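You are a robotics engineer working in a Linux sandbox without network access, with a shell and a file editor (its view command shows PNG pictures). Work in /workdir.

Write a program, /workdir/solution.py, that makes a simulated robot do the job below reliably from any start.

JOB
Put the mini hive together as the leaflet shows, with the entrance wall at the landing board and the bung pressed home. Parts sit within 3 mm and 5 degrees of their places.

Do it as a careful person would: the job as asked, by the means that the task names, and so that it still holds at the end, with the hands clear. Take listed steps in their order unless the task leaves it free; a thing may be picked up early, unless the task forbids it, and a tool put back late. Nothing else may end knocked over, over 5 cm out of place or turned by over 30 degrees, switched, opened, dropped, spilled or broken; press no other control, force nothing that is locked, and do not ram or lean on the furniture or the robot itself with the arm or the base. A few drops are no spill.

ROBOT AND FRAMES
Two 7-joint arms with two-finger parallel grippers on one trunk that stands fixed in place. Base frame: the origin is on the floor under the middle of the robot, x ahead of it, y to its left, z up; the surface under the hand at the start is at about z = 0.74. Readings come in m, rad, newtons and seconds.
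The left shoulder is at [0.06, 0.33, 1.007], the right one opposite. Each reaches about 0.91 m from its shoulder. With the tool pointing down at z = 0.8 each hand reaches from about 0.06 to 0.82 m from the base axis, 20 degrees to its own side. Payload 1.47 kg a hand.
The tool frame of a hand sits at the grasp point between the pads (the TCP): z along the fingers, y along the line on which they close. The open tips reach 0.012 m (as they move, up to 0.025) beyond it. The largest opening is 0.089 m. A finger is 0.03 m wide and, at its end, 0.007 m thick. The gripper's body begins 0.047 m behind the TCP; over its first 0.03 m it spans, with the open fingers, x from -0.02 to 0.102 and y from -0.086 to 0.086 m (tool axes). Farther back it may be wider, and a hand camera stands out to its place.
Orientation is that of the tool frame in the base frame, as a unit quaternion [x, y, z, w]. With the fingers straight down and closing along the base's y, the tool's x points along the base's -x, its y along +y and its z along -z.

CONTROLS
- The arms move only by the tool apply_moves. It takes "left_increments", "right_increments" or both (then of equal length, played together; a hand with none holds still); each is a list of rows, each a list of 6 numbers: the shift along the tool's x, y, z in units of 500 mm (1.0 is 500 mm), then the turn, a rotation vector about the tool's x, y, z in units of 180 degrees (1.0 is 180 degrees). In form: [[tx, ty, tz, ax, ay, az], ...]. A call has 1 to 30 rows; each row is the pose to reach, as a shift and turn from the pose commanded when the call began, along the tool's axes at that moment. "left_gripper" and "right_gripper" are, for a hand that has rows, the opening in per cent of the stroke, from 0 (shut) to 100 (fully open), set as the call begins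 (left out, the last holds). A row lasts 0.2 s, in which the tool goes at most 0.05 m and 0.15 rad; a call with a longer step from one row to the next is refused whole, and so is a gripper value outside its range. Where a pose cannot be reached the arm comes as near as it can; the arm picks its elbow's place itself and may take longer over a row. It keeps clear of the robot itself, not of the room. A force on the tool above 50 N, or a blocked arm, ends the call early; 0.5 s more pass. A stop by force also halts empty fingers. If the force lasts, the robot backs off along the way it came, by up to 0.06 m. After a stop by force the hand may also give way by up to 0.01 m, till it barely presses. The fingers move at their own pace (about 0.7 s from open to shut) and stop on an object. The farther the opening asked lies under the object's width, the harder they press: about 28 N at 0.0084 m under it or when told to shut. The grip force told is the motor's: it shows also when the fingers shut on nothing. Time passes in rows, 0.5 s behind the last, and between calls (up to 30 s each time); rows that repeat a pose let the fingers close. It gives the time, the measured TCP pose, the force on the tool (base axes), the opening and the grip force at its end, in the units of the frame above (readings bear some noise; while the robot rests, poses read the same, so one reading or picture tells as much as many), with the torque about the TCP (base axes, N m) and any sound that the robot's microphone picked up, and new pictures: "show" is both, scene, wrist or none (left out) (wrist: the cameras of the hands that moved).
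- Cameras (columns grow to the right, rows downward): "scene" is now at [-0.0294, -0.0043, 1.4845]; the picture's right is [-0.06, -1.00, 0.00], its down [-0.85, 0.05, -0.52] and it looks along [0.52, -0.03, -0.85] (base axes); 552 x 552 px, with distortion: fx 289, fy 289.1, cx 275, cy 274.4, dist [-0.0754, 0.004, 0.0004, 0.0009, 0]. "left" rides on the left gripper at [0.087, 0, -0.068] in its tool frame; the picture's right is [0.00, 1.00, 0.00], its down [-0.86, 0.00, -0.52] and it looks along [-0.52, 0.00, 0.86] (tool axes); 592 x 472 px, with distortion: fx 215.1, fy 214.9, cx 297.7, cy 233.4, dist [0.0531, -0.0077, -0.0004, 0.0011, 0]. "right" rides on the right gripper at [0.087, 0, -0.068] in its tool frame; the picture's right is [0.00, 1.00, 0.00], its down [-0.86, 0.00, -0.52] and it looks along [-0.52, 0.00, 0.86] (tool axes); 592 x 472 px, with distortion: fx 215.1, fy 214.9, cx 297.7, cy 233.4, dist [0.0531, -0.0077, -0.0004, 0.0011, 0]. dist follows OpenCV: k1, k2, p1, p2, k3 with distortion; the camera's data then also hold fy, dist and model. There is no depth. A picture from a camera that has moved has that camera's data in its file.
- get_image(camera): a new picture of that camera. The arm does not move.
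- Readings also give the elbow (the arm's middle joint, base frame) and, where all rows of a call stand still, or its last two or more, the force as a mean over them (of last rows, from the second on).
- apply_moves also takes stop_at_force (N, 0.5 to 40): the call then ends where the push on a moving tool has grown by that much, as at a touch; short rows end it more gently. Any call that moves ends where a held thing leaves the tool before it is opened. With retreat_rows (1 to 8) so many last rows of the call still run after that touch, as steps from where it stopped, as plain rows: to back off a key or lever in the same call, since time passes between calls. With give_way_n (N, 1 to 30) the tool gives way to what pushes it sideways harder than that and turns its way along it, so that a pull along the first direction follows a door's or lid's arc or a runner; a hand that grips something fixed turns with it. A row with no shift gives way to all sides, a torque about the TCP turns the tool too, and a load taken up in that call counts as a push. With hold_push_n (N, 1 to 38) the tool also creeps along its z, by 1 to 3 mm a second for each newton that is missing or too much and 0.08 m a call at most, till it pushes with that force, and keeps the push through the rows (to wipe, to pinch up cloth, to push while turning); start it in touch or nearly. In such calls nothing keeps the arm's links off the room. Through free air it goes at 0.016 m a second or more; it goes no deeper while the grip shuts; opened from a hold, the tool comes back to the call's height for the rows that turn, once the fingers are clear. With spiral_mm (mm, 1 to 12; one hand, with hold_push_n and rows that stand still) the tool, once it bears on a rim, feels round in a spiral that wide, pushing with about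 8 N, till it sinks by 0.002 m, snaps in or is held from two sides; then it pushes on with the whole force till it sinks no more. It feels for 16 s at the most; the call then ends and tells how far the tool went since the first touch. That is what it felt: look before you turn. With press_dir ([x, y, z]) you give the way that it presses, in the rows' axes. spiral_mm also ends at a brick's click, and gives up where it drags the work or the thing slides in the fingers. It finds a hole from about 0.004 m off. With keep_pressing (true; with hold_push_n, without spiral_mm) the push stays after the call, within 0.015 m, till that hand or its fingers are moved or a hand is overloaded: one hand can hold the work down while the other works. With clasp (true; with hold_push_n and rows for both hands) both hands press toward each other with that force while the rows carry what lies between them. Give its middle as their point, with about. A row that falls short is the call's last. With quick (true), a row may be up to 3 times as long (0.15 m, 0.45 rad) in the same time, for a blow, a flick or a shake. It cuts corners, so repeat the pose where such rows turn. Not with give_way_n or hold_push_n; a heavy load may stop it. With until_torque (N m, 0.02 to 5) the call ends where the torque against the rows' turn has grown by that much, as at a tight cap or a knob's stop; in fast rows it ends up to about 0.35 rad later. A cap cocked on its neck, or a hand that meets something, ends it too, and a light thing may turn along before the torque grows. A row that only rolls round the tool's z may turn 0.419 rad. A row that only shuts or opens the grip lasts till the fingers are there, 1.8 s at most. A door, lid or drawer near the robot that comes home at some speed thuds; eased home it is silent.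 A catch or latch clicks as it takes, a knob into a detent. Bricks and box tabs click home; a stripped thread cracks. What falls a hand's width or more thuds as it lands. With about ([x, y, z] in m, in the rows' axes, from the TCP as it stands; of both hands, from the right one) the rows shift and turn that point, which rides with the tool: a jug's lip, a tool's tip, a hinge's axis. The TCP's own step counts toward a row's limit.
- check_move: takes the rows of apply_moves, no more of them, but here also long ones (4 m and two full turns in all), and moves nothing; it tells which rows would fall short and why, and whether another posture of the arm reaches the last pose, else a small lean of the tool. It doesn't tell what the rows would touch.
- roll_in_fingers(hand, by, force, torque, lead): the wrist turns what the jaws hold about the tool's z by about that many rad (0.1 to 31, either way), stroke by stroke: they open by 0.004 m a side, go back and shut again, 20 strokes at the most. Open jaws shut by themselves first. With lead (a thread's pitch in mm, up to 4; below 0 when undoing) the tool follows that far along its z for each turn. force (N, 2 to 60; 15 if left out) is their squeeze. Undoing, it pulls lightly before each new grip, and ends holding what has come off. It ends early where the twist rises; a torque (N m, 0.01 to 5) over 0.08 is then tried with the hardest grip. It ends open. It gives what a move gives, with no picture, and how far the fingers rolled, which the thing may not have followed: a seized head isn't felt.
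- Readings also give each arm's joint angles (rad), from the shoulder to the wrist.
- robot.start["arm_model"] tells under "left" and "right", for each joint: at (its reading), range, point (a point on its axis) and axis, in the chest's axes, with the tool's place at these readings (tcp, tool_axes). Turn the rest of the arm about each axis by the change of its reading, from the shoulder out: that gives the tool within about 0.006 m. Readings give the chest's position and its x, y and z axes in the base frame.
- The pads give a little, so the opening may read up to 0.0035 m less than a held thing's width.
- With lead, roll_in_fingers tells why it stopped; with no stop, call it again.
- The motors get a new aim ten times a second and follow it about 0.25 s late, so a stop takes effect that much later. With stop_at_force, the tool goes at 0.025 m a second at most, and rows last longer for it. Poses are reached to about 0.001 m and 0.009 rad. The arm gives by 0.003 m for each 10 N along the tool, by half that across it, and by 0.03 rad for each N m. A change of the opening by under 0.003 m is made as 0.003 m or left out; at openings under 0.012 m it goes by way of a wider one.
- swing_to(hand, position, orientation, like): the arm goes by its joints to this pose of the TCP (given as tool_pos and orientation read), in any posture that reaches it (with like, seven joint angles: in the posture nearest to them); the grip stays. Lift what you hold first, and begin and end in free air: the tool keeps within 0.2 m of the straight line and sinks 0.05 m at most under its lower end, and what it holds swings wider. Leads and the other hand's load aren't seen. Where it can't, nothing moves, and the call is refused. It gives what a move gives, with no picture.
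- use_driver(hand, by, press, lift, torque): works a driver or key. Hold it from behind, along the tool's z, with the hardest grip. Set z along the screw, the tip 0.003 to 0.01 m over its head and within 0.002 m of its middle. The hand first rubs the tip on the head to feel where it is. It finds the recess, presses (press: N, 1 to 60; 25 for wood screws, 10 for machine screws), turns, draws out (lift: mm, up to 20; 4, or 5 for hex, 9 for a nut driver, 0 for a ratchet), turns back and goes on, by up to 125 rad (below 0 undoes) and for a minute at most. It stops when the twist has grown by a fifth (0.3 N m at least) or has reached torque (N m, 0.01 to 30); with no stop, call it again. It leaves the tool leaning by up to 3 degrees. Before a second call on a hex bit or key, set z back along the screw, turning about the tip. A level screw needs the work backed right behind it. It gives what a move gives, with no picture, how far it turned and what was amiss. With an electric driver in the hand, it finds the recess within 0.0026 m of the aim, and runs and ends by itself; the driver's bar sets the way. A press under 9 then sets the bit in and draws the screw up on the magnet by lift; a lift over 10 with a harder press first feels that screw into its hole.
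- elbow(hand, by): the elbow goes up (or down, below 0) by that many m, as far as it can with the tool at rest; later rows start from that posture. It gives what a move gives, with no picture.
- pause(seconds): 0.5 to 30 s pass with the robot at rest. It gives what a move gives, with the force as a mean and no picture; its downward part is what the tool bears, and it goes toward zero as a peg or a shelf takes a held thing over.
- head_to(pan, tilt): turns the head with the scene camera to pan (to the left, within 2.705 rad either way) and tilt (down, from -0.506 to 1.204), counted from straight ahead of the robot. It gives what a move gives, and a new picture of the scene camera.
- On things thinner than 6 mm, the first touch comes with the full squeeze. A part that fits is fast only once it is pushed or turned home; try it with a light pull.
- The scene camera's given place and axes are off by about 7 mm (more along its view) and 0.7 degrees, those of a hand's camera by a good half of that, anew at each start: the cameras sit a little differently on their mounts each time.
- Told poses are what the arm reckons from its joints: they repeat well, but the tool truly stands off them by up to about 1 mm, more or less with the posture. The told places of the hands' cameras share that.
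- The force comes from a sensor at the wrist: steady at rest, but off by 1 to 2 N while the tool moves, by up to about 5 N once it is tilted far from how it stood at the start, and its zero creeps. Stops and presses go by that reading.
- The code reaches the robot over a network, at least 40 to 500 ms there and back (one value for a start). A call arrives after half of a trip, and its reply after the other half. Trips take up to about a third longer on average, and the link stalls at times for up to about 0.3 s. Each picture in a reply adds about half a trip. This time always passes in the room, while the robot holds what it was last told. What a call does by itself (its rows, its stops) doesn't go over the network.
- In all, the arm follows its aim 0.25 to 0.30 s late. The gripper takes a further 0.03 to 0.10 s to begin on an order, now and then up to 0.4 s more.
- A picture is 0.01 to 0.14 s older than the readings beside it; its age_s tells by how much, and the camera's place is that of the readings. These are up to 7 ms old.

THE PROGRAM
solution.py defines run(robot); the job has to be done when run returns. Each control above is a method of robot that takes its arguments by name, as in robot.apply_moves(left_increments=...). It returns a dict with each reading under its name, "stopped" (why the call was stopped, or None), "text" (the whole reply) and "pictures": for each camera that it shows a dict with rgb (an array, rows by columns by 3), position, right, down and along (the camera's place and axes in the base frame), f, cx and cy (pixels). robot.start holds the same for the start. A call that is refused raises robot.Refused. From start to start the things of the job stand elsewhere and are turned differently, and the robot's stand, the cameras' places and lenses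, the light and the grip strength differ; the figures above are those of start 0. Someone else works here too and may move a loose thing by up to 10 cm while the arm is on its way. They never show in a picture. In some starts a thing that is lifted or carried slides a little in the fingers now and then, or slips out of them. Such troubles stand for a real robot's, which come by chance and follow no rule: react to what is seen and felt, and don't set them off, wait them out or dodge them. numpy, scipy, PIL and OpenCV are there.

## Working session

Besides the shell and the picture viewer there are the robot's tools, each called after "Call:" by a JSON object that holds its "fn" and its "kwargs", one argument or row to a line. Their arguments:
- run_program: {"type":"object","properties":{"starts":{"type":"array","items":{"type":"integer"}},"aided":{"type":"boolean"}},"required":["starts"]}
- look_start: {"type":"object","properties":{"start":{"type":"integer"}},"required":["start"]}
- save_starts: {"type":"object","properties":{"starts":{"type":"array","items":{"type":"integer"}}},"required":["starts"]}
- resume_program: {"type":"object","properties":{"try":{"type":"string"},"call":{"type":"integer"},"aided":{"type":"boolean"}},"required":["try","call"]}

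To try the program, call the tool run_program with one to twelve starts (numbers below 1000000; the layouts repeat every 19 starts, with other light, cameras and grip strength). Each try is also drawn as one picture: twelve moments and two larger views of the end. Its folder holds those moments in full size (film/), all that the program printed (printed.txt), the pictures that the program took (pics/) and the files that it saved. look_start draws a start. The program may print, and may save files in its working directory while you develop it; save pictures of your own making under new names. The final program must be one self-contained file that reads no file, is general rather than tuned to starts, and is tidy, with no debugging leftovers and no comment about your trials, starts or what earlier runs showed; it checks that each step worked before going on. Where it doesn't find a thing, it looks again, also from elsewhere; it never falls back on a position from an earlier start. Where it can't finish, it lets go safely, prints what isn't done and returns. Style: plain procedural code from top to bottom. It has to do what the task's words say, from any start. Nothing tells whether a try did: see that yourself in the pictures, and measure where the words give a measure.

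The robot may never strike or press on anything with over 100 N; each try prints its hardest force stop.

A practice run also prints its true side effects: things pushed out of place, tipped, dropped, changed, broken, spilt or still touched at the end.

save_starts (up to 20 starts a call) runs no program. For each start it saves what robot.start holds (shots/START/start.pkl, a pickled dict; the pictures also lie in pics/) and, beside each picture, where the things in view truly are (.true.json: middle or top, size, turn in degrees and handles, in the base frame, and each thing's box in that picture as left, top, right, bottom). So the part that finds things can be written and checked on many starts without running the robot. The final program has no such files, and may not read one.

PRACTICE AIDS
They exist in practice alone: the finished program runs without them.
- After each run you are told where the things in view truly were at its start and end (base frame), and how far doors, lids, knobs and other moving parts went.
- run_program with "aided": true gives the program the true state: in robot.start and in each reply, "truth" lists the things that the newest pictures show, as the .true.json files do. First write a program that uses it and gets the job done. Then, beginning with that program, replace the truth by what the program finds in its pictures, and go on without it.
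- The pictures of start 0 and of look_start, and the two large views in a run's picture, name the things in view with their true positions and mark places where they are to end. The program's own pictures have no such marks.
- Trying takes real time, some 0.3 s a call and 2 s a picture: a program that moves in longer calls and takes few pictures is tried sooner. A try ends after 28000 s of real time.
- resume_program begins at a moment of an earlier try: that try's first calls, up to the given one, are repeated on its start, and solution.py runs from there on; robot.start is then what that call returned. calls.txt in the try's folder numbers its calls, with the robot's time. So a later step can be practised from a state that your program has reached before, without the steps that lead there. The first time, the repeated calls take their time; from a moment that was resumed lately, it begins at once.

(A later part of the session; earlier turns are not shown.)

```bash
cd /workdir; cat src/h_build.py src/z_run.py
```

```text
# ---------------------------------------------------------------- building

# kind: how high over its seat a part meets its guides, how low it has to be to count as in them and
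# the play it has there along x and y (mm), and by how much it may sag or swivel in the grip (degrees)
FITS = {
    "entrance wall": (105, 3, (0.6, 0.8), 0.15),
    "plain long wall": (105, 3, (0.6, 0.8), 0.15),
    "short wall": (105, 3, (0.8, 0.6), 0.15),
    "entrance gate": (19, 12, (0.5, 0.8), 0.25),
    "wax frame": (15, 3, (1.0, 1.5), 0.3),
    "frame feeder": (15, 3, (1.0, 1.5), 0.3),
    "crown board": (0, 3, (2.0, 2.0), 1.0),
    "cork bung": (6, 8, (0.8, 0.8), 2.0),
    "hive roof": (21, 5, (1.5, 1.5), 0.6),
}
# Where to try, in units of that play, when a part meets the rim of its guides.
TRIALS = ((0, 0), (0, 0), (1.2, 0), (-1.2, 0), (0, 1.2), (0, -1.2), (1.2, 1.2), (-1.2, -1.2), (1.2, -1.2), (-1.2, 1.2),
          (2.4, 0), (-2.4, 0), (0, 2.4), (0, -2.4))


def still_there(job, name, views):
    """Refine a lying part's pose from these pictures; fails if it is not where it was."""
    world, part = job["world"], job["world"]["things"][name]
    before = part["pose"]
    if not borne_out(fit(world, views, {name: resting_doubt(name, before)})[name]):
        part["pose"] = before
        raise Mishap(f"the {name} is not where it was")


def holds_something(job, hand):
    return opening_of(job, hand) > 0.003 and job["reading"][hand + "_grasp_force"] > 5


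def check_grip(job, name, plan):
    if not (holds_something(job, plan["hand"]) and plan["width"] - 0.005 < opening_of(job, plan["hand"]) < plan["gape"] - 0.01):
        raise Mishap(f"the {name} is not between the fingers")


def take(job, name, plan):
    """Grip a part and lift it. A grip that is not reached stays noted, so that the next plan differs."""
    hand, part = plan["hand"], job["world"]["things"][name]
    job["balked"].append(part["pose"] @ plan["first"])
    if not travel(job, hand, plan["entry"], plan["posture"]):
        raise Mishap(f"the {hand} arm finds no way to the {name}")
    if opening_of(job, hand) < 0.08:
        set_fingers(job, hand, FULL_OPENING)
    still_there(job, name, [look(job, hand)])
    set_fingers(job, hand, plan["gape"])
    glide(job, hand, part["pose"] @ plan["first"] @ plan["out"])
    still_there(job, name, [look(job, hand)])
    goal = part["pose"] @ plan["first"]
    glide(job, hand, goal @ plan["out"])
    feel(job, hand, goal, 0.005, 6)
    if apart(tool_of(job, hand), goal, 2.5, 1.5):
        raise Mishap(f"the fingers do not get round the {name}")
    # The pads centre and square a flat part, but leave it as it lies within their plane.
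    keep, origin = (1, 0, 1, 0, 1, name == "entrance gate"), goal @ np.linalg.inv(plan["tool"])
    plan["tool"] = plan["tool"] @ twist_pose(twist_between(goal, tool_of(job, hand)) * keep)
    set_fingers(job, hand, 0)
    check_grip(job, name, plan)
    job["balked"].pop()
    plan["origin"] = origin
    glide(job, hand, raised(goal, 0.02), 0.007)
    glide(job, hand, at_height(goal, plan["lift"]), 0.03)


def view_hive(job, name, hand):
    """Pictures from the working hand and the watching one. The hive is put where they show it."""
    world, things = job["world"], job["world"]["things"]
    views = [look(job, camera) for camera in (hand, OTHER[hand]) if job["post"][camera] != "parked"]
    before = things["hive floor"]["pose"]
    rating = fit(world, views[:1], {"hive floor": doubt((1.5, 1.5, 1), (0.08, 0.08, 0.5))})["hive floor"]
    change = things["hive floor"]["pose"] @ np.linalg.inv(before) if borne_out(rating, amount=20) else np.eye(4)
    things["hive floor"]["pose"] = before
    for member in ["hive floor"] + job["done"]:
        things[member]["pose"] = change @ things[member]["pose"]
    for view in views[1:]:
        fit(world, [view], {"hive floor": doubt(0.01, 0.002)}, (3, 2), drifts=[(view, doubt(1, 0.15))])
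    if name == "cork bung":
        fit(world, views, {"crown board": doubt((1.5, 1.5, 0.7), (0.08, 0.08, 0.5))})
    return views


def sight(job, name, plan):
    """Find where the hive stands and how the held part sits. Returns the tool's pose on the part."""
    world, hand, part = job["world"], plan["hand"], job["world"]["things"][name]
    check_grip(job, name, plan)
    tool, sag = tool_of(job, hand), FITS[PARTS[name][0]][3] if plan["to hive"] else 1.5
    unsure = 1.5 * tilted(plan["origin"])
    part["pose"] = gripped = tool @ np.linalg.inv(plan["tool"])
    views = view_hive(job, name, hand)
    slid = [tool @ turn(Y * a * DEG) @ np.linalg.inv(plan["tool"]) for a in range(-24, 25, 2)]
    shifts = grid((0.018, 0, 0.018), 0.0015) @ tool[:3, :3].T
    if_slid = search(world, views, name, slid, shifts, doubt((2, 0.4, 2), (sag, 1, sag), plan["tool"]), count=3)
    slid_pose, part["pose"] = part["pose"], gripped
    as_gripped = fit(world, views, {name: doubt(0.4 + unsure * (X + Z), sag + unsure * Y, plan["tool"])})[name]
    if borne_out(if_slid) and if_slid[0] > as_gripped[0] + 0.08:
        plan["tool"], part["pose"] = np.linalg.inv(slid_pose) @ tool, slid_pose
    elif not borne_out(as_gripped, 0.45):
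        raise Mishap(f"the {name} sits askew in the fingers")
    return np.linalg.inv(part["pose"]) @ tool


def sink(job, hand, bottom, mouth):
    """Lower the held part by feel, slowly where it may meet something. Returns the height that is left."""
    touched = lower(job, hand, bottom + mouth - 0.006, 0.001, 3.5)
    if not touched or tool_of(job, hand)[2, 3] < bottom + mouth - 0.004:
        for _ in range(3):
            if job["aim"][hand][2, 3] > bottom + 0.012:
                lower(job, hand, bottom + 0.005, 0.004, 9)
            elif tool_of(job, hand)[2, 3] > bottom + 0.0015:
                lower(job, hand, bottom - 0.004, 0.001, 6)
    return tool_of(job, hand)[2, 3] - bottom


def set_in(job, name, plan):
    """Carry the held part to the hive and lower it into its seat."""
    world, hand = job["world"], plan["hand"]
    mouth, caught, play, _ = FITS[PARTS[name][0]]
    mouth, size = mouth * MM, world["things"][name]["shape"]["high"]
    stand_off = shift(*world["things"]["hive floor"]["pose"][:3, 0] * (-0.015 if name == "entrance gate" else 0))
    above = at_least(world, stand_off @ seat_near(world, name, plan["goal"]), carry_height(name)) @ plan["tool"]
    glide(job, hand, above, 0.03, via=at_height(above, plan["lift"]))
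    watch(job, OTHER[hand])
    grip = sight(job, name, plan)
    glide(job, hand, at_least(world, seat_near(world, name, plan["goal"]), carry_height(name)) @ grip)
    for trial in TRIALS:
        hover = (seat_near(world, name, plan["goal"]) @ grip)[2, 3] + mouth + 0.006
        if job["aim"][hand][2, 3] > hover:
            lower(job, hand, hover, 0.005, 5)
        else:
            glide(job, hand, at_height(job["aim"][hand], hover), 0.008)
        grip = sight(job, name, plan)
        goal = seat_near(world, name, plan["goal"]) @ shift(*np.multiply(trial, play) * MM) @ grip
        glide(job, hand, raised(goal, mouth + 0.005), 0.01)
        settle(job, hand, raised(goal, mouth + 0.005), np.linalg.inv(grip)[:3, 3], 2 * size[:2].max(), 0.4 * min(play))
        if sink(job, hand, goal[2, 3], mouth) < caught * MM:
            return
    raise Mishap(f"the {name} does not go in")


def stand_up(job, name, plan):
    """Carry the held part to its free patch of the board and set it down there by feel."""
    hand, goal = plan["hand"], plan["goal"]
    glide(job, hand, at_height(goal @ plan["tool"], plan["lift"]), 0.03)
    for height in (0.04, 0.008):
        glide(job, hand, raised(goal @ sight(job, name, plan), height), 0.02)
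    if not lower(job, hand, job["aim"][hand][2, 3] - 0.014, 0.001, 3):
        raise Mishap(f"the {name} does not touch the board")
    job["world"]["things"][name]["pose"] = goal


def let_go(job, plan):
    hand = plan["hand"]
    set_fingers(job, hand, max(plan["width"], opening_of(job, hand)) + 0.0045)
    glide(job, hand, job["aim"][hand] @ plan["out"], 0.01)


def put_back(job, name, plan):
    """Set the held part down where it was taken, by feel; failing that, on what lies under it."""
    world, hand = job["world"], plan["hand"]
    goal = plan["origin"] @ plan["tool"]
    world["things"][name]["pose"] = plan["origin"]
    with contextlib.suppress(Mishap):
        if np.linalg.norm((goal - job["aim"][hand])[:2, 3]) > 0.01:
            glide(job, hand, at_height(goal, plan["lift"]), 0.02, via=at_height(job["aim"][hand], plan["lift"]))
        for x, y in TRIALS[2:6]:
            lower(job, hand, goal[2, 3] - 0.002, 0.004, 5)
            if tool_of(job, hand)[2, 3] < goal[2, 3] + 0.004:
                return
            glide(job, hand, shift(x * MM, y * MM, tool_of(job, hand)[2, 3] + 0.005 - goal[2, 3]) @ goal)
    lower(job, hand, goal[2, 3] - 0.002, 0.004, 5)


def press_bung(job):
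    """Press the bung with the shut fingertips till it is heard to snap home. Returns the hand that did it."""
    world = job["world"]
    top = seats_of(world, "cork bung")[0] @ shift(z=0.019)
    tips = [top @ pinch(0 * Z, -Z, turn(Z * a * DEG)[:3, 0], 0, 0) for a in range(0, 360, 30)]
    for hand in sorted(HANDS, key=lambda hand: np.linalg.norm(shoulder_of(job, hand) - top[:3, 3])):
        take_turn(job, hand, watch)
        set_fingers(job, hand, 0)
        if travel_to_one_of(job, hand, [at_least(world, tip, travel_height(job)) for tip in tips], np.zeros(12)):
            break
    else:
        raise Mishap("the cork bung is out of reach")
    tip = at_height(job["aim"][hand], tips[0][2, 3])
    # Under load the arm yields away from its shoulder. Pressing a little toward it keeps the crown board still.
    way = unit(0.27 * unit((shoulder_of(job, hand) - tip[:3, 3]) * (1, 1, 0)) - Z)
    if not feel(job, hand, raised(tip, 0.012), 0.005, 6):
        feel(job, hand, raised(tip, -0.003), 0.002, 6)
    for force in (16, 24, 32, 38, 38):
        if not job["snapped"]:
            move(job, hand, [job["aim"][hand]] * 10, hold_push_n=force, press_dir=(way @ tip[:3, :3]).tolist())
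    move(job, hand, line(job["aim"][hand], shift(*-0.05 * way) @ job["aim"][hand], 0.01))
    glide(job, hand, raised(tip, 0.04), 0.01)
    return hand


def seen_on_hive(job, name, hand):
    """Look for a part in its seat, and from more sides if need be; it may also have stuck on its way down."""
    world, part = job["world"], job["world"]["things"][name]
    last = part["pose"]
    part["pose"] = seat_near(world, name, last)
    set_fingers(job, hand, FULL_OPENING)
    if name in COVERS:
        rise(job, hand)
        face(job, hand, raised(world["things"]["hive floor"]["pose"], 0.09)[:3, 3], -40 * SIDE[hand], 48)
    views = view_hive(job, name, hand)
    part["pose"] = seat = seat_near(world, name, last)
    if borne_out(fit(world, views, {name: doubt(1.5, 0.7)})[name], 0.64):
        return True
    rise(job, hand)
    views += filter(None, [look_at(job, hand, seat[:3, 3], heading, 25) for heading in (-40, 40)])
    height = (FITS[PARTS[name][0]][0] + 10) * MM / 2
    if borne_out(search(world, views, name, [raised(seat, height)], grid((0.015, 0.015, height), 0.003), doubt(3, 4)), 0.6):
        return True
    part["pose"] = last
    return False


def is_within(world, name, mm, degrees):
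    pose = world["things"][name]["pose"]
    return not apart(seat_near(world, name, pose), pose, mm, degrees)


def make_plan(job, name):
    """Plan for the hand on the part's side, or for the other one where that is awkward."""
    things = job["world"]["things"]
    near = "left" if twist_between(things["hive floor"]["pose"], things[name]["pose"])[1] > 0 else "right"
    far = OTHER[near]
    for planner, turns in ((plan_setting_in, ((near, watch), (far, park), (near, park))), (plan_standing_up, ((far, park), (near, park)))):
        costs = {}
        for hand, wait in turns:
            take_turn(job, hand, wait)
            plan = planner(job, name, hand)
            costs[hand] = plan["cost"] if plan else np.inf
            if costs[hand] < 9:
                break
        else:
            if costs[far] < costs[near]:
                take_turn(job, far)
                plan = planner(job, name, far)
        if plan:
            return {**plan, "to hive": planner is plan_setting_in}
    raise Mishap(f"the {name} is out of reach")


def carry_out(job, name, plan):
    """Take a part to its goal and let go of it. After a mishap, put it back or note where it was lost, and return False."""
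    hand, part = plan["hand"], job["world"]["things"][name]
    try:
        take(job, name, plan)
        (set_in if plan["to hive"] else stand_up)(job, name, plan)
        let_go(job, plan)
        return True
    except Mishap as mishap:
        print(f"Starting over: {mishap}.")
        if "origin" in plan and holds_something(job, hand):
            put_back(job, name, plan)
        elif "origin" in plan:
            part["pose"] = tool_of(job, hand) @ np.linalg.inv(plan["tool"])
        let_go(job, plan)
        return False


def install(job, name):
    """Put one part in its place. Where that goes wrong, find the part again and start over."""
    world, part = job["world"], job["world"]["things"][name]
    for attempt in range(8):
        plan, job["snapped"] = make_plan(job, name), False
        arrived = carry_out(job, name, plan)
        hand = press_bung(job) if arrived and plan["to hive"] and name == "cork bung" else plan["hand"]
        at_hive = np.linalg.norm((seats_of(world, name)[0] - part["pose"])[:2, 3]) < 0.04
        seen = at_hive and seen_on_hive(job, name, hand)
        allowed = 1.9 if name in COVERS and attempt < 3 else 2.5
        if job["snapped"] if name == "cork bung" else seen and is_within(world, name, allowed, 3):
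            return
        if not seen:
            find_again(job, name, part["pose"] if arrived else plan.get("origin", part["pose"]))
    raise Mishap(f"the {name} could not be put in")


def run(robot):
    start = robot.start
    chest = shift(*start["chest position"])
    chest[:3, :3] = Rotation.from_matrix(np.array(start["chest axes"]).T).as_matrix()
    world = {"things": {}, "mount": {camera: np.eye(4) for camera in HANDS + ("scene",)}}
    job = {"robot": robot, "reading": start, "arms": start["arm_model"], "chest": chest, "world": world,
           "post": dict.fromkeys(HANDS), "done": [], "balked": [], "snapped": False}
    job["aim"] = {hand: tool_of(job, hand) for hand in HANDS}
    try:
        survey(job)
        for name in PARTS:
            install(job, name)
            job["done"].append(name)
            if name == "cork bung" and not is_within(world, "crown board", 2.6, 3):
                install(job, "crown board")
        print("The hive is built.")
    except (Mishap, robot.Refused) as trouble:
        print(f"Stopped: {trouble}. Not put in: {', '.join(name for name in PARTS if name not in job['done'])}.")
    for hand in HANDS:
        if job["post"][hand]:
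            with contextlib.suppress(Mishap, robot.Refused):
                park(job, hand)
```

```bash
cd /workdir; cat src/c_vision.py src/d_search.py
```

```text
# ---------------------------------------------------------------- seeing

def new_view(picture, camera, blockers=()):
    """A picture without distortion, with its camera's told pose and the solids that ride before it."""
    height, width = picture["rgb"].shape[:2]
    lens = np.array([[picture["f"], 0, picture["cx"]], [0, picture.get("fy", picture["f"]), picture["cy"]], [0, 0, 1]])
    bend = np.array(picture.get("dist", np.zeros(5)), float)
    cols, rows = cv2.initUndistortRectifyMap(lens, bend, None, lens, (width, height), cv2.CV_32FC1)
    image = cv2.remap(picture["rgb"].astype(np.float32), cols, rows, cv2.INTER_CUBIC, borderMode=cv2.BORDER_REPLICATE)
    told = shift(*picture["position"])
    told[:3, :3] = Rotation.from_matrix(np.array([picture["right"], picture["down"], picture["along"]]).T).as_matrix()
    return {"image": image.clip(0, 255), "inside": (cols > 2) & (cols < width - 3) & (rows > 2) & (rows < height - 3),
            "lens": lens, "told": told, "camera": camera, "own": np.eye(4), "blockers": list(blockers)}


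def eye_of(world, view):
    return view["told"] @ world["mount"][view["camera"]] @ view["own"]


def project(view, eye, points):
    ahead = (points - eye[:3, 3]) @ eye[:3, :3]
    depth = np.where(ahead[..., 2:] > 0.01, ahead[..., 2:], 1e-6)
    return ahead[..., :2] / depth * view["lens"].diagonal()[:2] + view["lens"][:2, 2]


def in_picture(view, pixels):
    height, width = view["inside"].shape
    cols = np.rint(pixels[..., 0].clip(0, width - 1)).astype(int)
    rows = np.rint(pixels[..., 1].clip(0, height - 1)).astype(int)
    return view["inside"][rows, cols] & (cols > 0) & (cols < width - 1) & (rows > 0) & (rows < height - 1)


def hidden(origin, points, bodies):
    """Which points lie behind one of the bodies, each given as (solids, pose)."""
    out = np.zeros(len(points), bool)
    for solids, pose in bodies:
        back = np.linalg.inv(pose)
        start, ends = placed(back, origin), placed(back, points)
        for body in solids:
            before = body["planes"][:, :3] @ start + body["planes"][:, 3]
            change = body["planes"][:, :3] @ (ends - start).T
            change[abs(change) < 1e-12] = 1e-12
            crossing = -before[:, None] / change
            enter = np.where(change < 0, crossing, 0).max(0)
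            leave = np.where(change > 0, crossing, 1).min(0)
            out |= enter < leave
    return out


def bodies_of(world, leave_out=()):
    return [(t["shape"]["solids"], t["pose"]) for name, t in world["things"].items() if name not in leave_out]


def seen_edges(world, view, name, anywhere=False):
    """The points of a thing's edges that this view shows, in its own frame, and the edges' directions.

    With anywhere, the picture's border and the fingers before the camera do not count.
    """
    thing, eye = world["things"][name], eye_of(world, view)
    pose, edges = thing["pose"], thing["shape"]["edges"]
    sight = unit(placed(np.linalg.inv(pose), eye[:3, 3]) - edges[:, 0])
    first, second = (edges[:, 2] * sight).sum(1), (edges[:, 3] * sight).sum(1)
    bend = (edges[:, 2] * edges[:, 3]).sum(1)
    shows = (np.maximum(first, second) > 0) & ((bend < 0.9) | (bend > 0.9999) | (first * second < 0))
    edges = edges[shows & (anywhere | in_picture(view, project(view, eye, placed(pose, edges[:, 0]))))]
    outward = unit(edges[:, 2] + edges[:, 3])
    points = placed(pose, edges[:, 0] + 0.4 * MM * outward)
    edges = edges[~hidden(eye[:3, 3], points, bodies_of(world) + ([] if anywhere else view["blockers"]))]
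    return edges[:, 0], edges[:, 1]


def edge_pixels(view, eye, pose, points, directions):
    """Where edge points fall in the picture, and the edges' normals there."""
    pixels = project(view, eye, placed(pose, points))
    along = project(view, eye, placed(pose, points + MM * directions)) - pixels
    length = np.linalg.norm(along, axis=-1)
    along = unit(along)
    return pixels, np.stack([-along[..., 1], along[..., 0]], -1), length


def find_steps(view, pixels, normals, reach):
    """Steps of colour across each edge point: the offsets in pixels and strengths of the four best."""
    offsets = np.arange(-reach - 1.5, reach + 1.6, 0.5)
    along = np.stack([normals[:, 1], -normals[:, 0]], -1)
    profile = 0
    for k in (-2, -1, 0, 1, 2):
        at = (pixels[:, None] + k * along[:, None] + offsets[None, :, None] * normals[:, None]).astype(np.float32)
        profile = profile + cv2.remap(view["image"], at[..., 0], at[..., 1], cv2.INTER_CUBIC) / 5
    slope = np.linalg.norm(profile[:, 4:] + profile[:, 3:-1] - profile[:, 1:-3] - profile[:, :-4], axis=2) / 3
    left, mid, right = slope[:, :-2], slope[:, 1:-1], slope[:, 2:]
    strength = np.where((mid > left) & (mid >= right), mid, 0)
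    where = offsets[3:-3] + 0.25 * (left - right) / np.minimum(left - 2 * mid + right, -1e-6)
    best = np.argsort(-strength, axis=1)[:, :4]
    return np.take_along_axis(where, best, 1), np.take_along_axis(strength, best, 1)


def measure(world, view, name, reach):
    """Match a thing's edges with steps of colour within reach pixels."""
    points, directions = seen_edges(world, view, name)
    pixels, normals, length = edge_pixels(view, eye_of(world, view), world["things"][name]["pose"], points, directions)
    keep = length > 0.25
    if keep.sum() < 5:
        return None
    offsets, strength = find_steps(view, pixels[keep], normals[keep], reach)
    trust = np.clip((strength - 1.5) / 6, 0, 1) * np.sqrt(strength / np.maximum(strength.max(1, keepdims=True), 1e-6))
    return {"view": view, "name": name, "points": points[keep], "normals": normals[keep], "trust": trust,
            "marks": (pixels[keep] * normals[keep]).sum(1, keepdims=True) + offsets,
            "share": np.minimum(length[keep] * 2.5 / 5, 1)}


def misfit(world, match, width):
    """Per edge point: the distance in pixels to the likeliest step, its weight, and its slope in space."""
    view, eye = match["view"], eye_of(world, match["view"])
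    points = placed(world["things"][match["name"]]["pose"], match["points"])
    now = (project(view, eye, points) * match["normals"]).sum(1)
    slope = np.stack([((project(view, eye, points + 1e-5 * axis) * match["normals"]).sum(1) - now) / 1e-5 for axis in (X, Y, Z)], 1)
    off = match["marks"] - now[:, None]
    weight = match["trust"] / (1 + (off / width) ** 2) ** 2
    best = weight.argmax(1)[:, None]
    return np.take_along_axis(off, best, 1)[:, 0], np.take_along_axis(weight, best, 1)[:, 0], points, slope


def twist_slope(pose, points, slope):
    return np.c_[slope @ pose[:3, :3], np.cross(points - pose[:3, 3], slope) @ pose[:3, :3]]


def fit(world, views, doubts, reaches=(5, 3), mounts=(), drifts=()):
    """Move the things named in doubts, each within its doubt, till their edges lie on the pictures'.

    The seats of the cameras named in mounts are found too, and the own error of each (view, doubt) in drifts.
    Returns, per thing, the share of its visible edges that the pictures bear out, and their amount.
    """
    unknowns = [(world["things"][name], "pose", firm) for name, firm in doubts.items()]
    slot = {name: k for k, name in enumerate(doubts)}
    for camera in mounts:
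        slot[camera] = len(unknowns)
        unknowns.append((world["mount"], camera, doubt(5, 0.6)))
    for view, firm in drifts:
        slot[id(view)] = len(unknowns)
        unknowns.append((view, "own", firm))
    first = [holder[key].copy() if key == "pose" else np.eye(4) for holder, key, _ in unknowns]
    firmness = block_diag(*[firm for _, _, firm in unknowns])
    for reach in reaches:
        matches = [m for m in (measure(world, v, name, reach) for v in views for name in doubts) if m]
        for width in np.geomspace(reach * 0.7, max(reach * 0.25, 0.7), 5):
            normal = firmness.copy()
            pull = -firmness @ np.concatenate([twist_between(a, holder[key]) for a, (holder, key, _) in zip(first, unknowns)])
            for match in matches:
                off, weight, points, slope = misfit(world, match, width)
                rows, slots = [twist_slope(world["things"][match["name"]]["pose"], points, slope)], [slot[match["name"]]]
                for key in (match["view"]["camera"], id(match["view"])):
                    if key in slot:
                        rows.append(-twist_slope(eye_of(world, match["view"]), points, slope))
                        slots.append(slot[key])
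                rows, index = np.hstack(rows), np.concatenate([6 * k + np.arange(6) for k in slots])
                weighted = rows * (weight * match["share"] / width ** 2)[:, None]
                normal[np.ix_(index, index)] += weighted.T @ rows
                pull[index] += weighted.T @ off
            for (holder, key, _), step in zip(unknowns, np.linalg.solve(normal, pull).reshape(-1, 6)):
                holder[key] = holder[key] @ twist_pose(step)
    found, total = dict.fromkeys(doubts, 0.0), dict.fromkeys(doubts, 0.0)
    for match in matches:
        found[match["name"]] += misfit(world, match, 1.5)[1] @ match["share"]
        total[match["name"]] += match["share"].sum()
    return {name: (found[name] / max(total[name], 1.0), total[name]) for name in doubts}


# ---------------------------------------------------------------- searching

def borne_out(rating, share=0.55, amount=8):
    return rating[0] > share and rating[1] > amount


def edge_maps(view, tolerance):
    """For eight directions: how much more clearly than usual an edge runs within tolerance pixels."""
    image = cv2.GaussianBlur(np.sqrt(view["image"] + 4), (0, 0), 0.9)
    right, down = (cv2.Sobel(image, cv2.CV_32F, dx, 1 - dx, scale=1 / 8) for dx in (1, 0))
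    steps = [np.linalg.norm(right * np.cos(a) + down * np.sin(a), axis=2) for a in np.arange(8) * np.pi / 8]
    disc = cv2.getStructuringElement(cv2.MORPH_ELLIPSE, (2 * tolerance + 1,) * 2)
    maps = []
    for k in range(8):
        clear = (steps[k] - 2 * steps[k - 4]).clip(0).astype(np.float32)
        near = cv2.GaussianBlur(cv2.dilate(clear / (clear + 0.15), disc), (0, 0), 0.6 * tolerance)
        maps.append((near - cv2.blur(near, (41, 41))) * view["inside"])
    return np.array(maps)


def grid(reach, step):
    """Shifts that fill a box of this reach along x, y and z."""
    return step * np.array(list(itertools.product(*(range(-round(r / step), round(r / step) + 1) for r in reach))))


def likely_poses(world, views, name, poses, shifts, tolerance, count):
    """Among all these poses under all these shifts, the few that the pictures' edges bear out best."""
    trial = {"mount": world["mount"], "things": {name: dict(world["things"][name])}}
    scores = np.zeros((len(poses), len(shifts)))
    for view in views:
        maps, eye = edge_maps(view, tolerance), eye_of(world, view)
        for k, pose in enumerate(poses):
            trial["things"][name]["pose"] = pose
            points, directions = seen_edges(trial, view, name, anywhere=True)
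            thinned = np.linspace(0, len(points) - 1, min(len(points), 120)).astype(int)
            points, directions = points[thinned], directions[thinned]
            _, normals, length = edge_pixels(view, eye, pose, points, directions)
            turned = np.rint(np.arctan2(normals[:, 1], normals[:, 0]) * 8 / np.pi).astype(int) % 8
            to_pixels = eye[:3, :3] @ view["lens"].T
            at = ((placed(pose, points) - eye[:3, 3]) @ to_pixels).T.astype(np.float32)[:, None]
            cols, rows, depth = at + (shifts @ to_pixels).T.astype(np.float32)[..., None]
            depth = depth.clip(1e-4)
            cols = (cols / depth + 0.5).clip(0, maps.shape[2] - 1).astype(np.int32)
            rows = (rows / depth + 0.5).clip(0, maps.shape[1] - 1).astype(np.int32)
            scores[k] += maps[turned, rows, cols] @ length.clip(0, 2) / max(length.clip(0, 2).sum(), 1e-6)
    best = []
    for flat in np.argsort(-scores, axis=None)[:400]:
        k, m = np.unravel_index(flat, scores.shape)
        pose = shift(*shifts[m]) @ poses[k]
        if all((abs(twist_between(other, pose)) > np.repeat((0.012, 0.25), 3)).any() for other in best):
            best.append(pose)
        if len(best) == count:
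            break
    return best


def fits_from(world, views, name, poses, firm, reach):
    """Fit a thing from each of these poses; gives the ratings with the poses that came of it."""
    thing, results = world["things"][name], []
    for pose in poses:
        thing["pose"] = pose
        results.append((fit(world, views, {name: firm}, (reach, 3))[name], thing["pose"]))
    return results


def search(world, views, name, poses, shifts, firm, tolerance=2, count=4):
    """Put a thing at the pose that fits the pictures best; returns how well it fits, as fit does."""
    likely = likely_poses(world, views, name, poses, shifts, tolerance, count)
    results = fits_from(world, views, name, likely, firm, 2 * tolerance + 1)
    rating, world["things"][name]["pose"] = max(results, key=lambda r: r[0][0] * r[0][1] / (r[0][1] + 15))
    return rating


def paint_map(world, view, name):
    """Above 0 where a picture shows a part's paint, below 0 where it does not, and 0 where that tells nothing."""
    if PARTS[name][0] not in PAINTS:
        return np.zeros(view["inside"].shape)
    paint, eye = PAINTS[PARTS[name][0]][0], eye_of(world, view)
    hue, saturation, value = cv2.split(cv2.cvtColor(cv2.GaussianBlur(view["image"] / 255, (0, 0), 1), cv2.COLOR_RGB2HSV))
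    rows, cols = np.mgrid[1:hue.shape[0]:3, 1:hue.shape[1]:3]
    ends = placed(eye, np.stack([cols, rows, np.ones_like(cols)], -1).reshape(-1, 3) @ np.linalg.inv(view["lens"]).T)
    unlike = ["hive floor"] + [other for other, (kind, _, _) in PARTS.items() if kind not in PAINTS or PAINTS[kind][0] != paint]
    covered, taken = (cv2.resize(hidden(eye[:3, 3], ends, bodies_of(world, ["board", name] + left_out) + view["blockers"])
                                 .reshape(rows.shape).astype(np.float32), hue.shape[::-1]) > 0 for left_out in ([], unlike))
    painted = (hue > paint[0]) & (hue < paint[1]) & (saturation + 0.2 * value > paint[2])
    return np.where(painted, 1.0 * ~taken, -0.6 * ~covered) * view["inside"]


def box_faces(middle, half):
    """Points all over a box, and the outward area that each stands for."""
    points, areas = [], []
    for axis, side in itertools.product(np.eye(3), (-1, 1)):
        counts = np.where((axis > 0) | (half == half.min()), 1, 5)
        face = np.array(list(itertools.product(*((2 * np.arange(n) + 1) / n - 1 for n in counts)))) + side * axis
        points += list(middle + face * half)
        areas += [4 * side * axis * half.prod() / half / len(face)] * len(face)
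    return np.array(points), np.array(areas)


def pixels_of(view, eye, poses, points):
    """For many poses at once: the columns, rows and depths of a thing's points."""
    to_pixels = (view["lens"] @ np.linalg.inv(eye)[:3] @ poses).astype(np.float32)
    cols, rows, depth = (to_pixels[..., :3] @ points.T.astype(np.float32) + to_pixels[..., 3:]).transpose(1, 0, 2)
    depth = depth.clip(0.05)
    return cols / depth, rows / depth, depth


def pick(maps, cols, rows, *layers):
    return maps[(*layers, (rows + 0.5).clip(0, maps.shape[-2] - 1).astype(int), (cols + 0.5).clip(0, maps.shape[-1] - 1).astype(int))]


def edge_support(view, eye, poses, edges, steps):
    """For many poses at once: how well a picture's edges bear each one out."""
    seen_from = np.linalg.inv(poses)[:, :3] @ eye[:, 3]
    cols, rows, _ = pixels_of(view, eye, poses, edges[:, 0])
    to_cols, to_rows, _ = pixels_of(view, eye, poses, edges[:, 0] + MM * edges[:, 1])
    turned = np.rint(np.arctan2(to_cols - cols, rows - to_rows) * 8 / np.pi).astype(int) % 8
    shows = np.maximum(*(seen_from @ edges[:, k].T - (edges[:, k] * edges[:, 0]).sum(1) for k in (2, 3))) > 0
    return (pick(steps, cols, rows, turned) * shows).sum(1) / (shows.sum(1) + 10)


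def paint_support(view, eye, poses, kind, paint):
    """For many poses at once: how much of a part's paint a picture shows there, less what it lacks."""
    if kind not in PAINTS:
        return np.zeros(len(poses))
    points, areas = box_faces(*np.array(PAINTS[kind][1:]) * MM)
    seen_from = np.linalg.inv(poses)[:, :3] @ eye[:, 3]
    facing = (seen_from @ areas.T - (areas * points).sum(1)).clip(0) / np.linalg.norm(seen_from, axis=1, keepdims=True)
    return 2 * (pick(paint, *pixels_of(view, eye, poses, points)[:2]) * facing).sum(1) / np.linalg.norm(areas, axis=1).sum()


def tumbled_poses(world, views, paints, name, spot, reach):
    """The likeliest poses of a part that lies anyhow within reach of a spot.

    Random poses that rest on the board or the hive are thinned to the best and scattered again, ever more finely.
    """
    body, kind, dice = world["things"][name]["shape"], PARTS[name][0], np.random.default_rng(0)
    middle, corners = (body["low"] + body["high"]) / 2, corners_of(body["solids"])
    edges = body["edges"][np.linspace(0, len(body["edges"]) - 1, 110).astype(int)]
    hive = world["things"]["hive floor"]["pose"][:3, 3]
    places = np.c_[spot[:2, 3] + dice.uniform(-reach, reach, (60000, 2)), dice.uniform(-0.01, 0.02, 60000)]
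    places[::4, 2] = dice.uniform(0, 0.15, 15000)
    quaternions = dice.normal(size=(len(places), 4))
    quaternions[1::4, :2], places[1::4, 2] = 0, 0
    turns = Rotation.from_quat(quaternions)
    for spread in np.geomspace(1, 0.06, 12):
        poses = np.tile(np.eye(4), (len(places), 1, 1))
        poses[:, :3, :3] = turns.as_matrix()
        poses[:, :2, 3] = places[:, :2] - poses[:, :2, :3] @ middle
        poses[:, 2, 3] = hive[2] + places[:, 2] - (poses[:, 2, :3] @ corners.T).min(1)
        scores = np.zeros(len(poses))
        for view, paint in zip(views, paints):
            scores += edge_support(view, eye_of(world, view), poses, edges, edge_maps(view, round(2 + 5 * spread)))
            scores += paint_support(view, eye_of(world, view), poses, kind, cv2.GaussianBlur(paint, (0, 0), 2 + 4 * spread))
        ceiling = np.where((abs(places[:, :2] - hive[:2]) < (0.1, 0.13)).all(1), 0.15, 0.02)
        scores[(places[:, 2] < -0.012) | (places[:, 2] > ceiling)] = -np.inf
        order, leaders = np.argsort(-scores)[:3000], []
        while len(order) and len(leaders) < 8 + 200 * spread:
            leaders.append(order[0])
            errors = pose_errors(poses[order[:1]].repeat(len(order), 0), poses[order])
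            order = order[(np.linalg.norm(errors[:, :3], axis=1) > 0.015) | (np.linalg.norm(errors[:, 3:], axis=1) > 0.3)]
        parents = np.resize(leaders, 12000)
        scatter = spread * (np.arange(len(parents)) >= len(leaders))[:, None]
        places = places[parents] + dice.normal(0, 0.012, (len(parents), 3)) * scatter * (1, 1, 0.5)
        turns = Rotation.from_rotvec(dice.normal(0, 0.25, (len(parents), 3)) * scatter) * turns[parents]
    return poses[leaders[:8]]


def evidence(result):
    """By how much a fit's edges are borne out more often than not; standing upright counts for a little."""
    (share, amount), pose = result
    return amount * (share - 0.5 + 0.01 * pose[2, 2] + 0.03 * (pose[2, 2] > 0.99999))


def painted_fits(world, views, paints, name, poses, firm):
    """Like fits_from, with a little more for each fit that has the part's paint in it."""
    results = []
    for (share, amount), pose in fits_from(world, views, name, poses, firm, 5):
        painted = np.mean([paint_support(view, eye_of(world, view), pose[None], PARTS[name][0], paint) for view, paint in zip(views, paints)])
        results.append(((share + min(0.4 * painted, 0.08), amount), pose))
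    return results


def resting_doubt(name, pose):
    """How far a part may be from the pose in which it was seen at rest."""
    middle = shift(z=SHAPES[PARTS[name][0]]["high"][2] / 2)
    if name == "cork bung":
        return doubt(2, (5, 5, 1), middle)
    return doubt(1.5, 1, middle) if tilted(pose) else doubt((3, 3, 0.7), (0.1, 0.1, 1.5))


def search_tumbled(world, views, name, rested, spot, reach):
    """Find a part near where it last rested, or else on any side within reach of a spot, but not where another part is."""
    part, board = world["things"][name], world["things"]["board"]["pose"]
    body, paints = part["shape"], [paint_map(world, view, name) for view in views]
    near = likely_poses(world, views, name, [nudged(rested, np.r_[0 * Z, Z * a * DEG]) for a in (-4, 0, 4)], grid((0.03, 0.03, 0), 0.002), 2, 3)
    rating, part["pose"] = max(painted_fits(world, views, paints, name, near, resting_doubt(name, rested)), key=evidence)
    if borne_out(rating, 0.68 if name == "entrance gate" else 0.78, 30):
        return rating
    middle, thin = shift(z=body["high"][2] / 2), np.eye(3)[np.argmin(body["high"] - body["low"])]
    results = painted_fits(world, views, paints, name, tumbled_poses(world, views, paints, name, spot, reach), doubt(5, 5, middle))
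    best = max(results, key=evidence)[1] @ middle
    flips = [best @ turn(thin * a * DEG) @ turn(Z * b * DEG) @ np.linalg.inv(middle) for a in (0, 90, 180, 270) for b in (0, 180)]
    results += painted_fits(world, views, paints, name, flips, doubt(5, 5, middle))
    stands = [upright(pose @ middle, board[2, 3] + middle[2, 3]) @ np.linalg.inv(middle) for _, pose in sorted(results, key=evidence)[-4:]]
    results += painted_fits(world, views, paints, name, stands, doubt((5, 5, 0.5), (0.03, 0.03, 5)))
    for solids, other in bodies_of(world, ("board", name)):
        results = [r for r in results if np.median(gap_to(solids, placed(np.linalg.inv(other) @ r[1], body["edges"][:, 0]))) > 0.003]
    results = [r for r in results if gap_to(GROUND, placed(np.linalg.inv(board) @ r[1], body["edges"][:, 0])).min() > -0.006]
    rating, part["pose"] = max(results, key=evidence, default=((0, 0), spot))
    if PARTS[name][0] == "short wall" and part["pose"][2, 2] < 0:
        part["pose"] = part["pose"] @ middle @ turn(X * np.pi) @ np.linalg.inv(middle)
    return rating


def packed_kit():
    """The work board with the hive floor and the parts in their holders, as one shape."""
    members = [(SHAPES["board"], np.eye(4)), (SHAPES["hive floor"], JIG)]
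    members += [(SHAPES[kind], shift(*np.array(holder) * MM)) for kind, holder, _ in PARTS.values() if holder]
    solids = [solid(placed(pose, s["corners"]) / MM) for member, pose in members for s in member["solids"]]
    edges = np.concatenate([member["edges"] + np.outer((1, 0, 0, 0), pose[:3, 3]) for member, pose in members])
    return {"solids": solids, "edges": edges}
```

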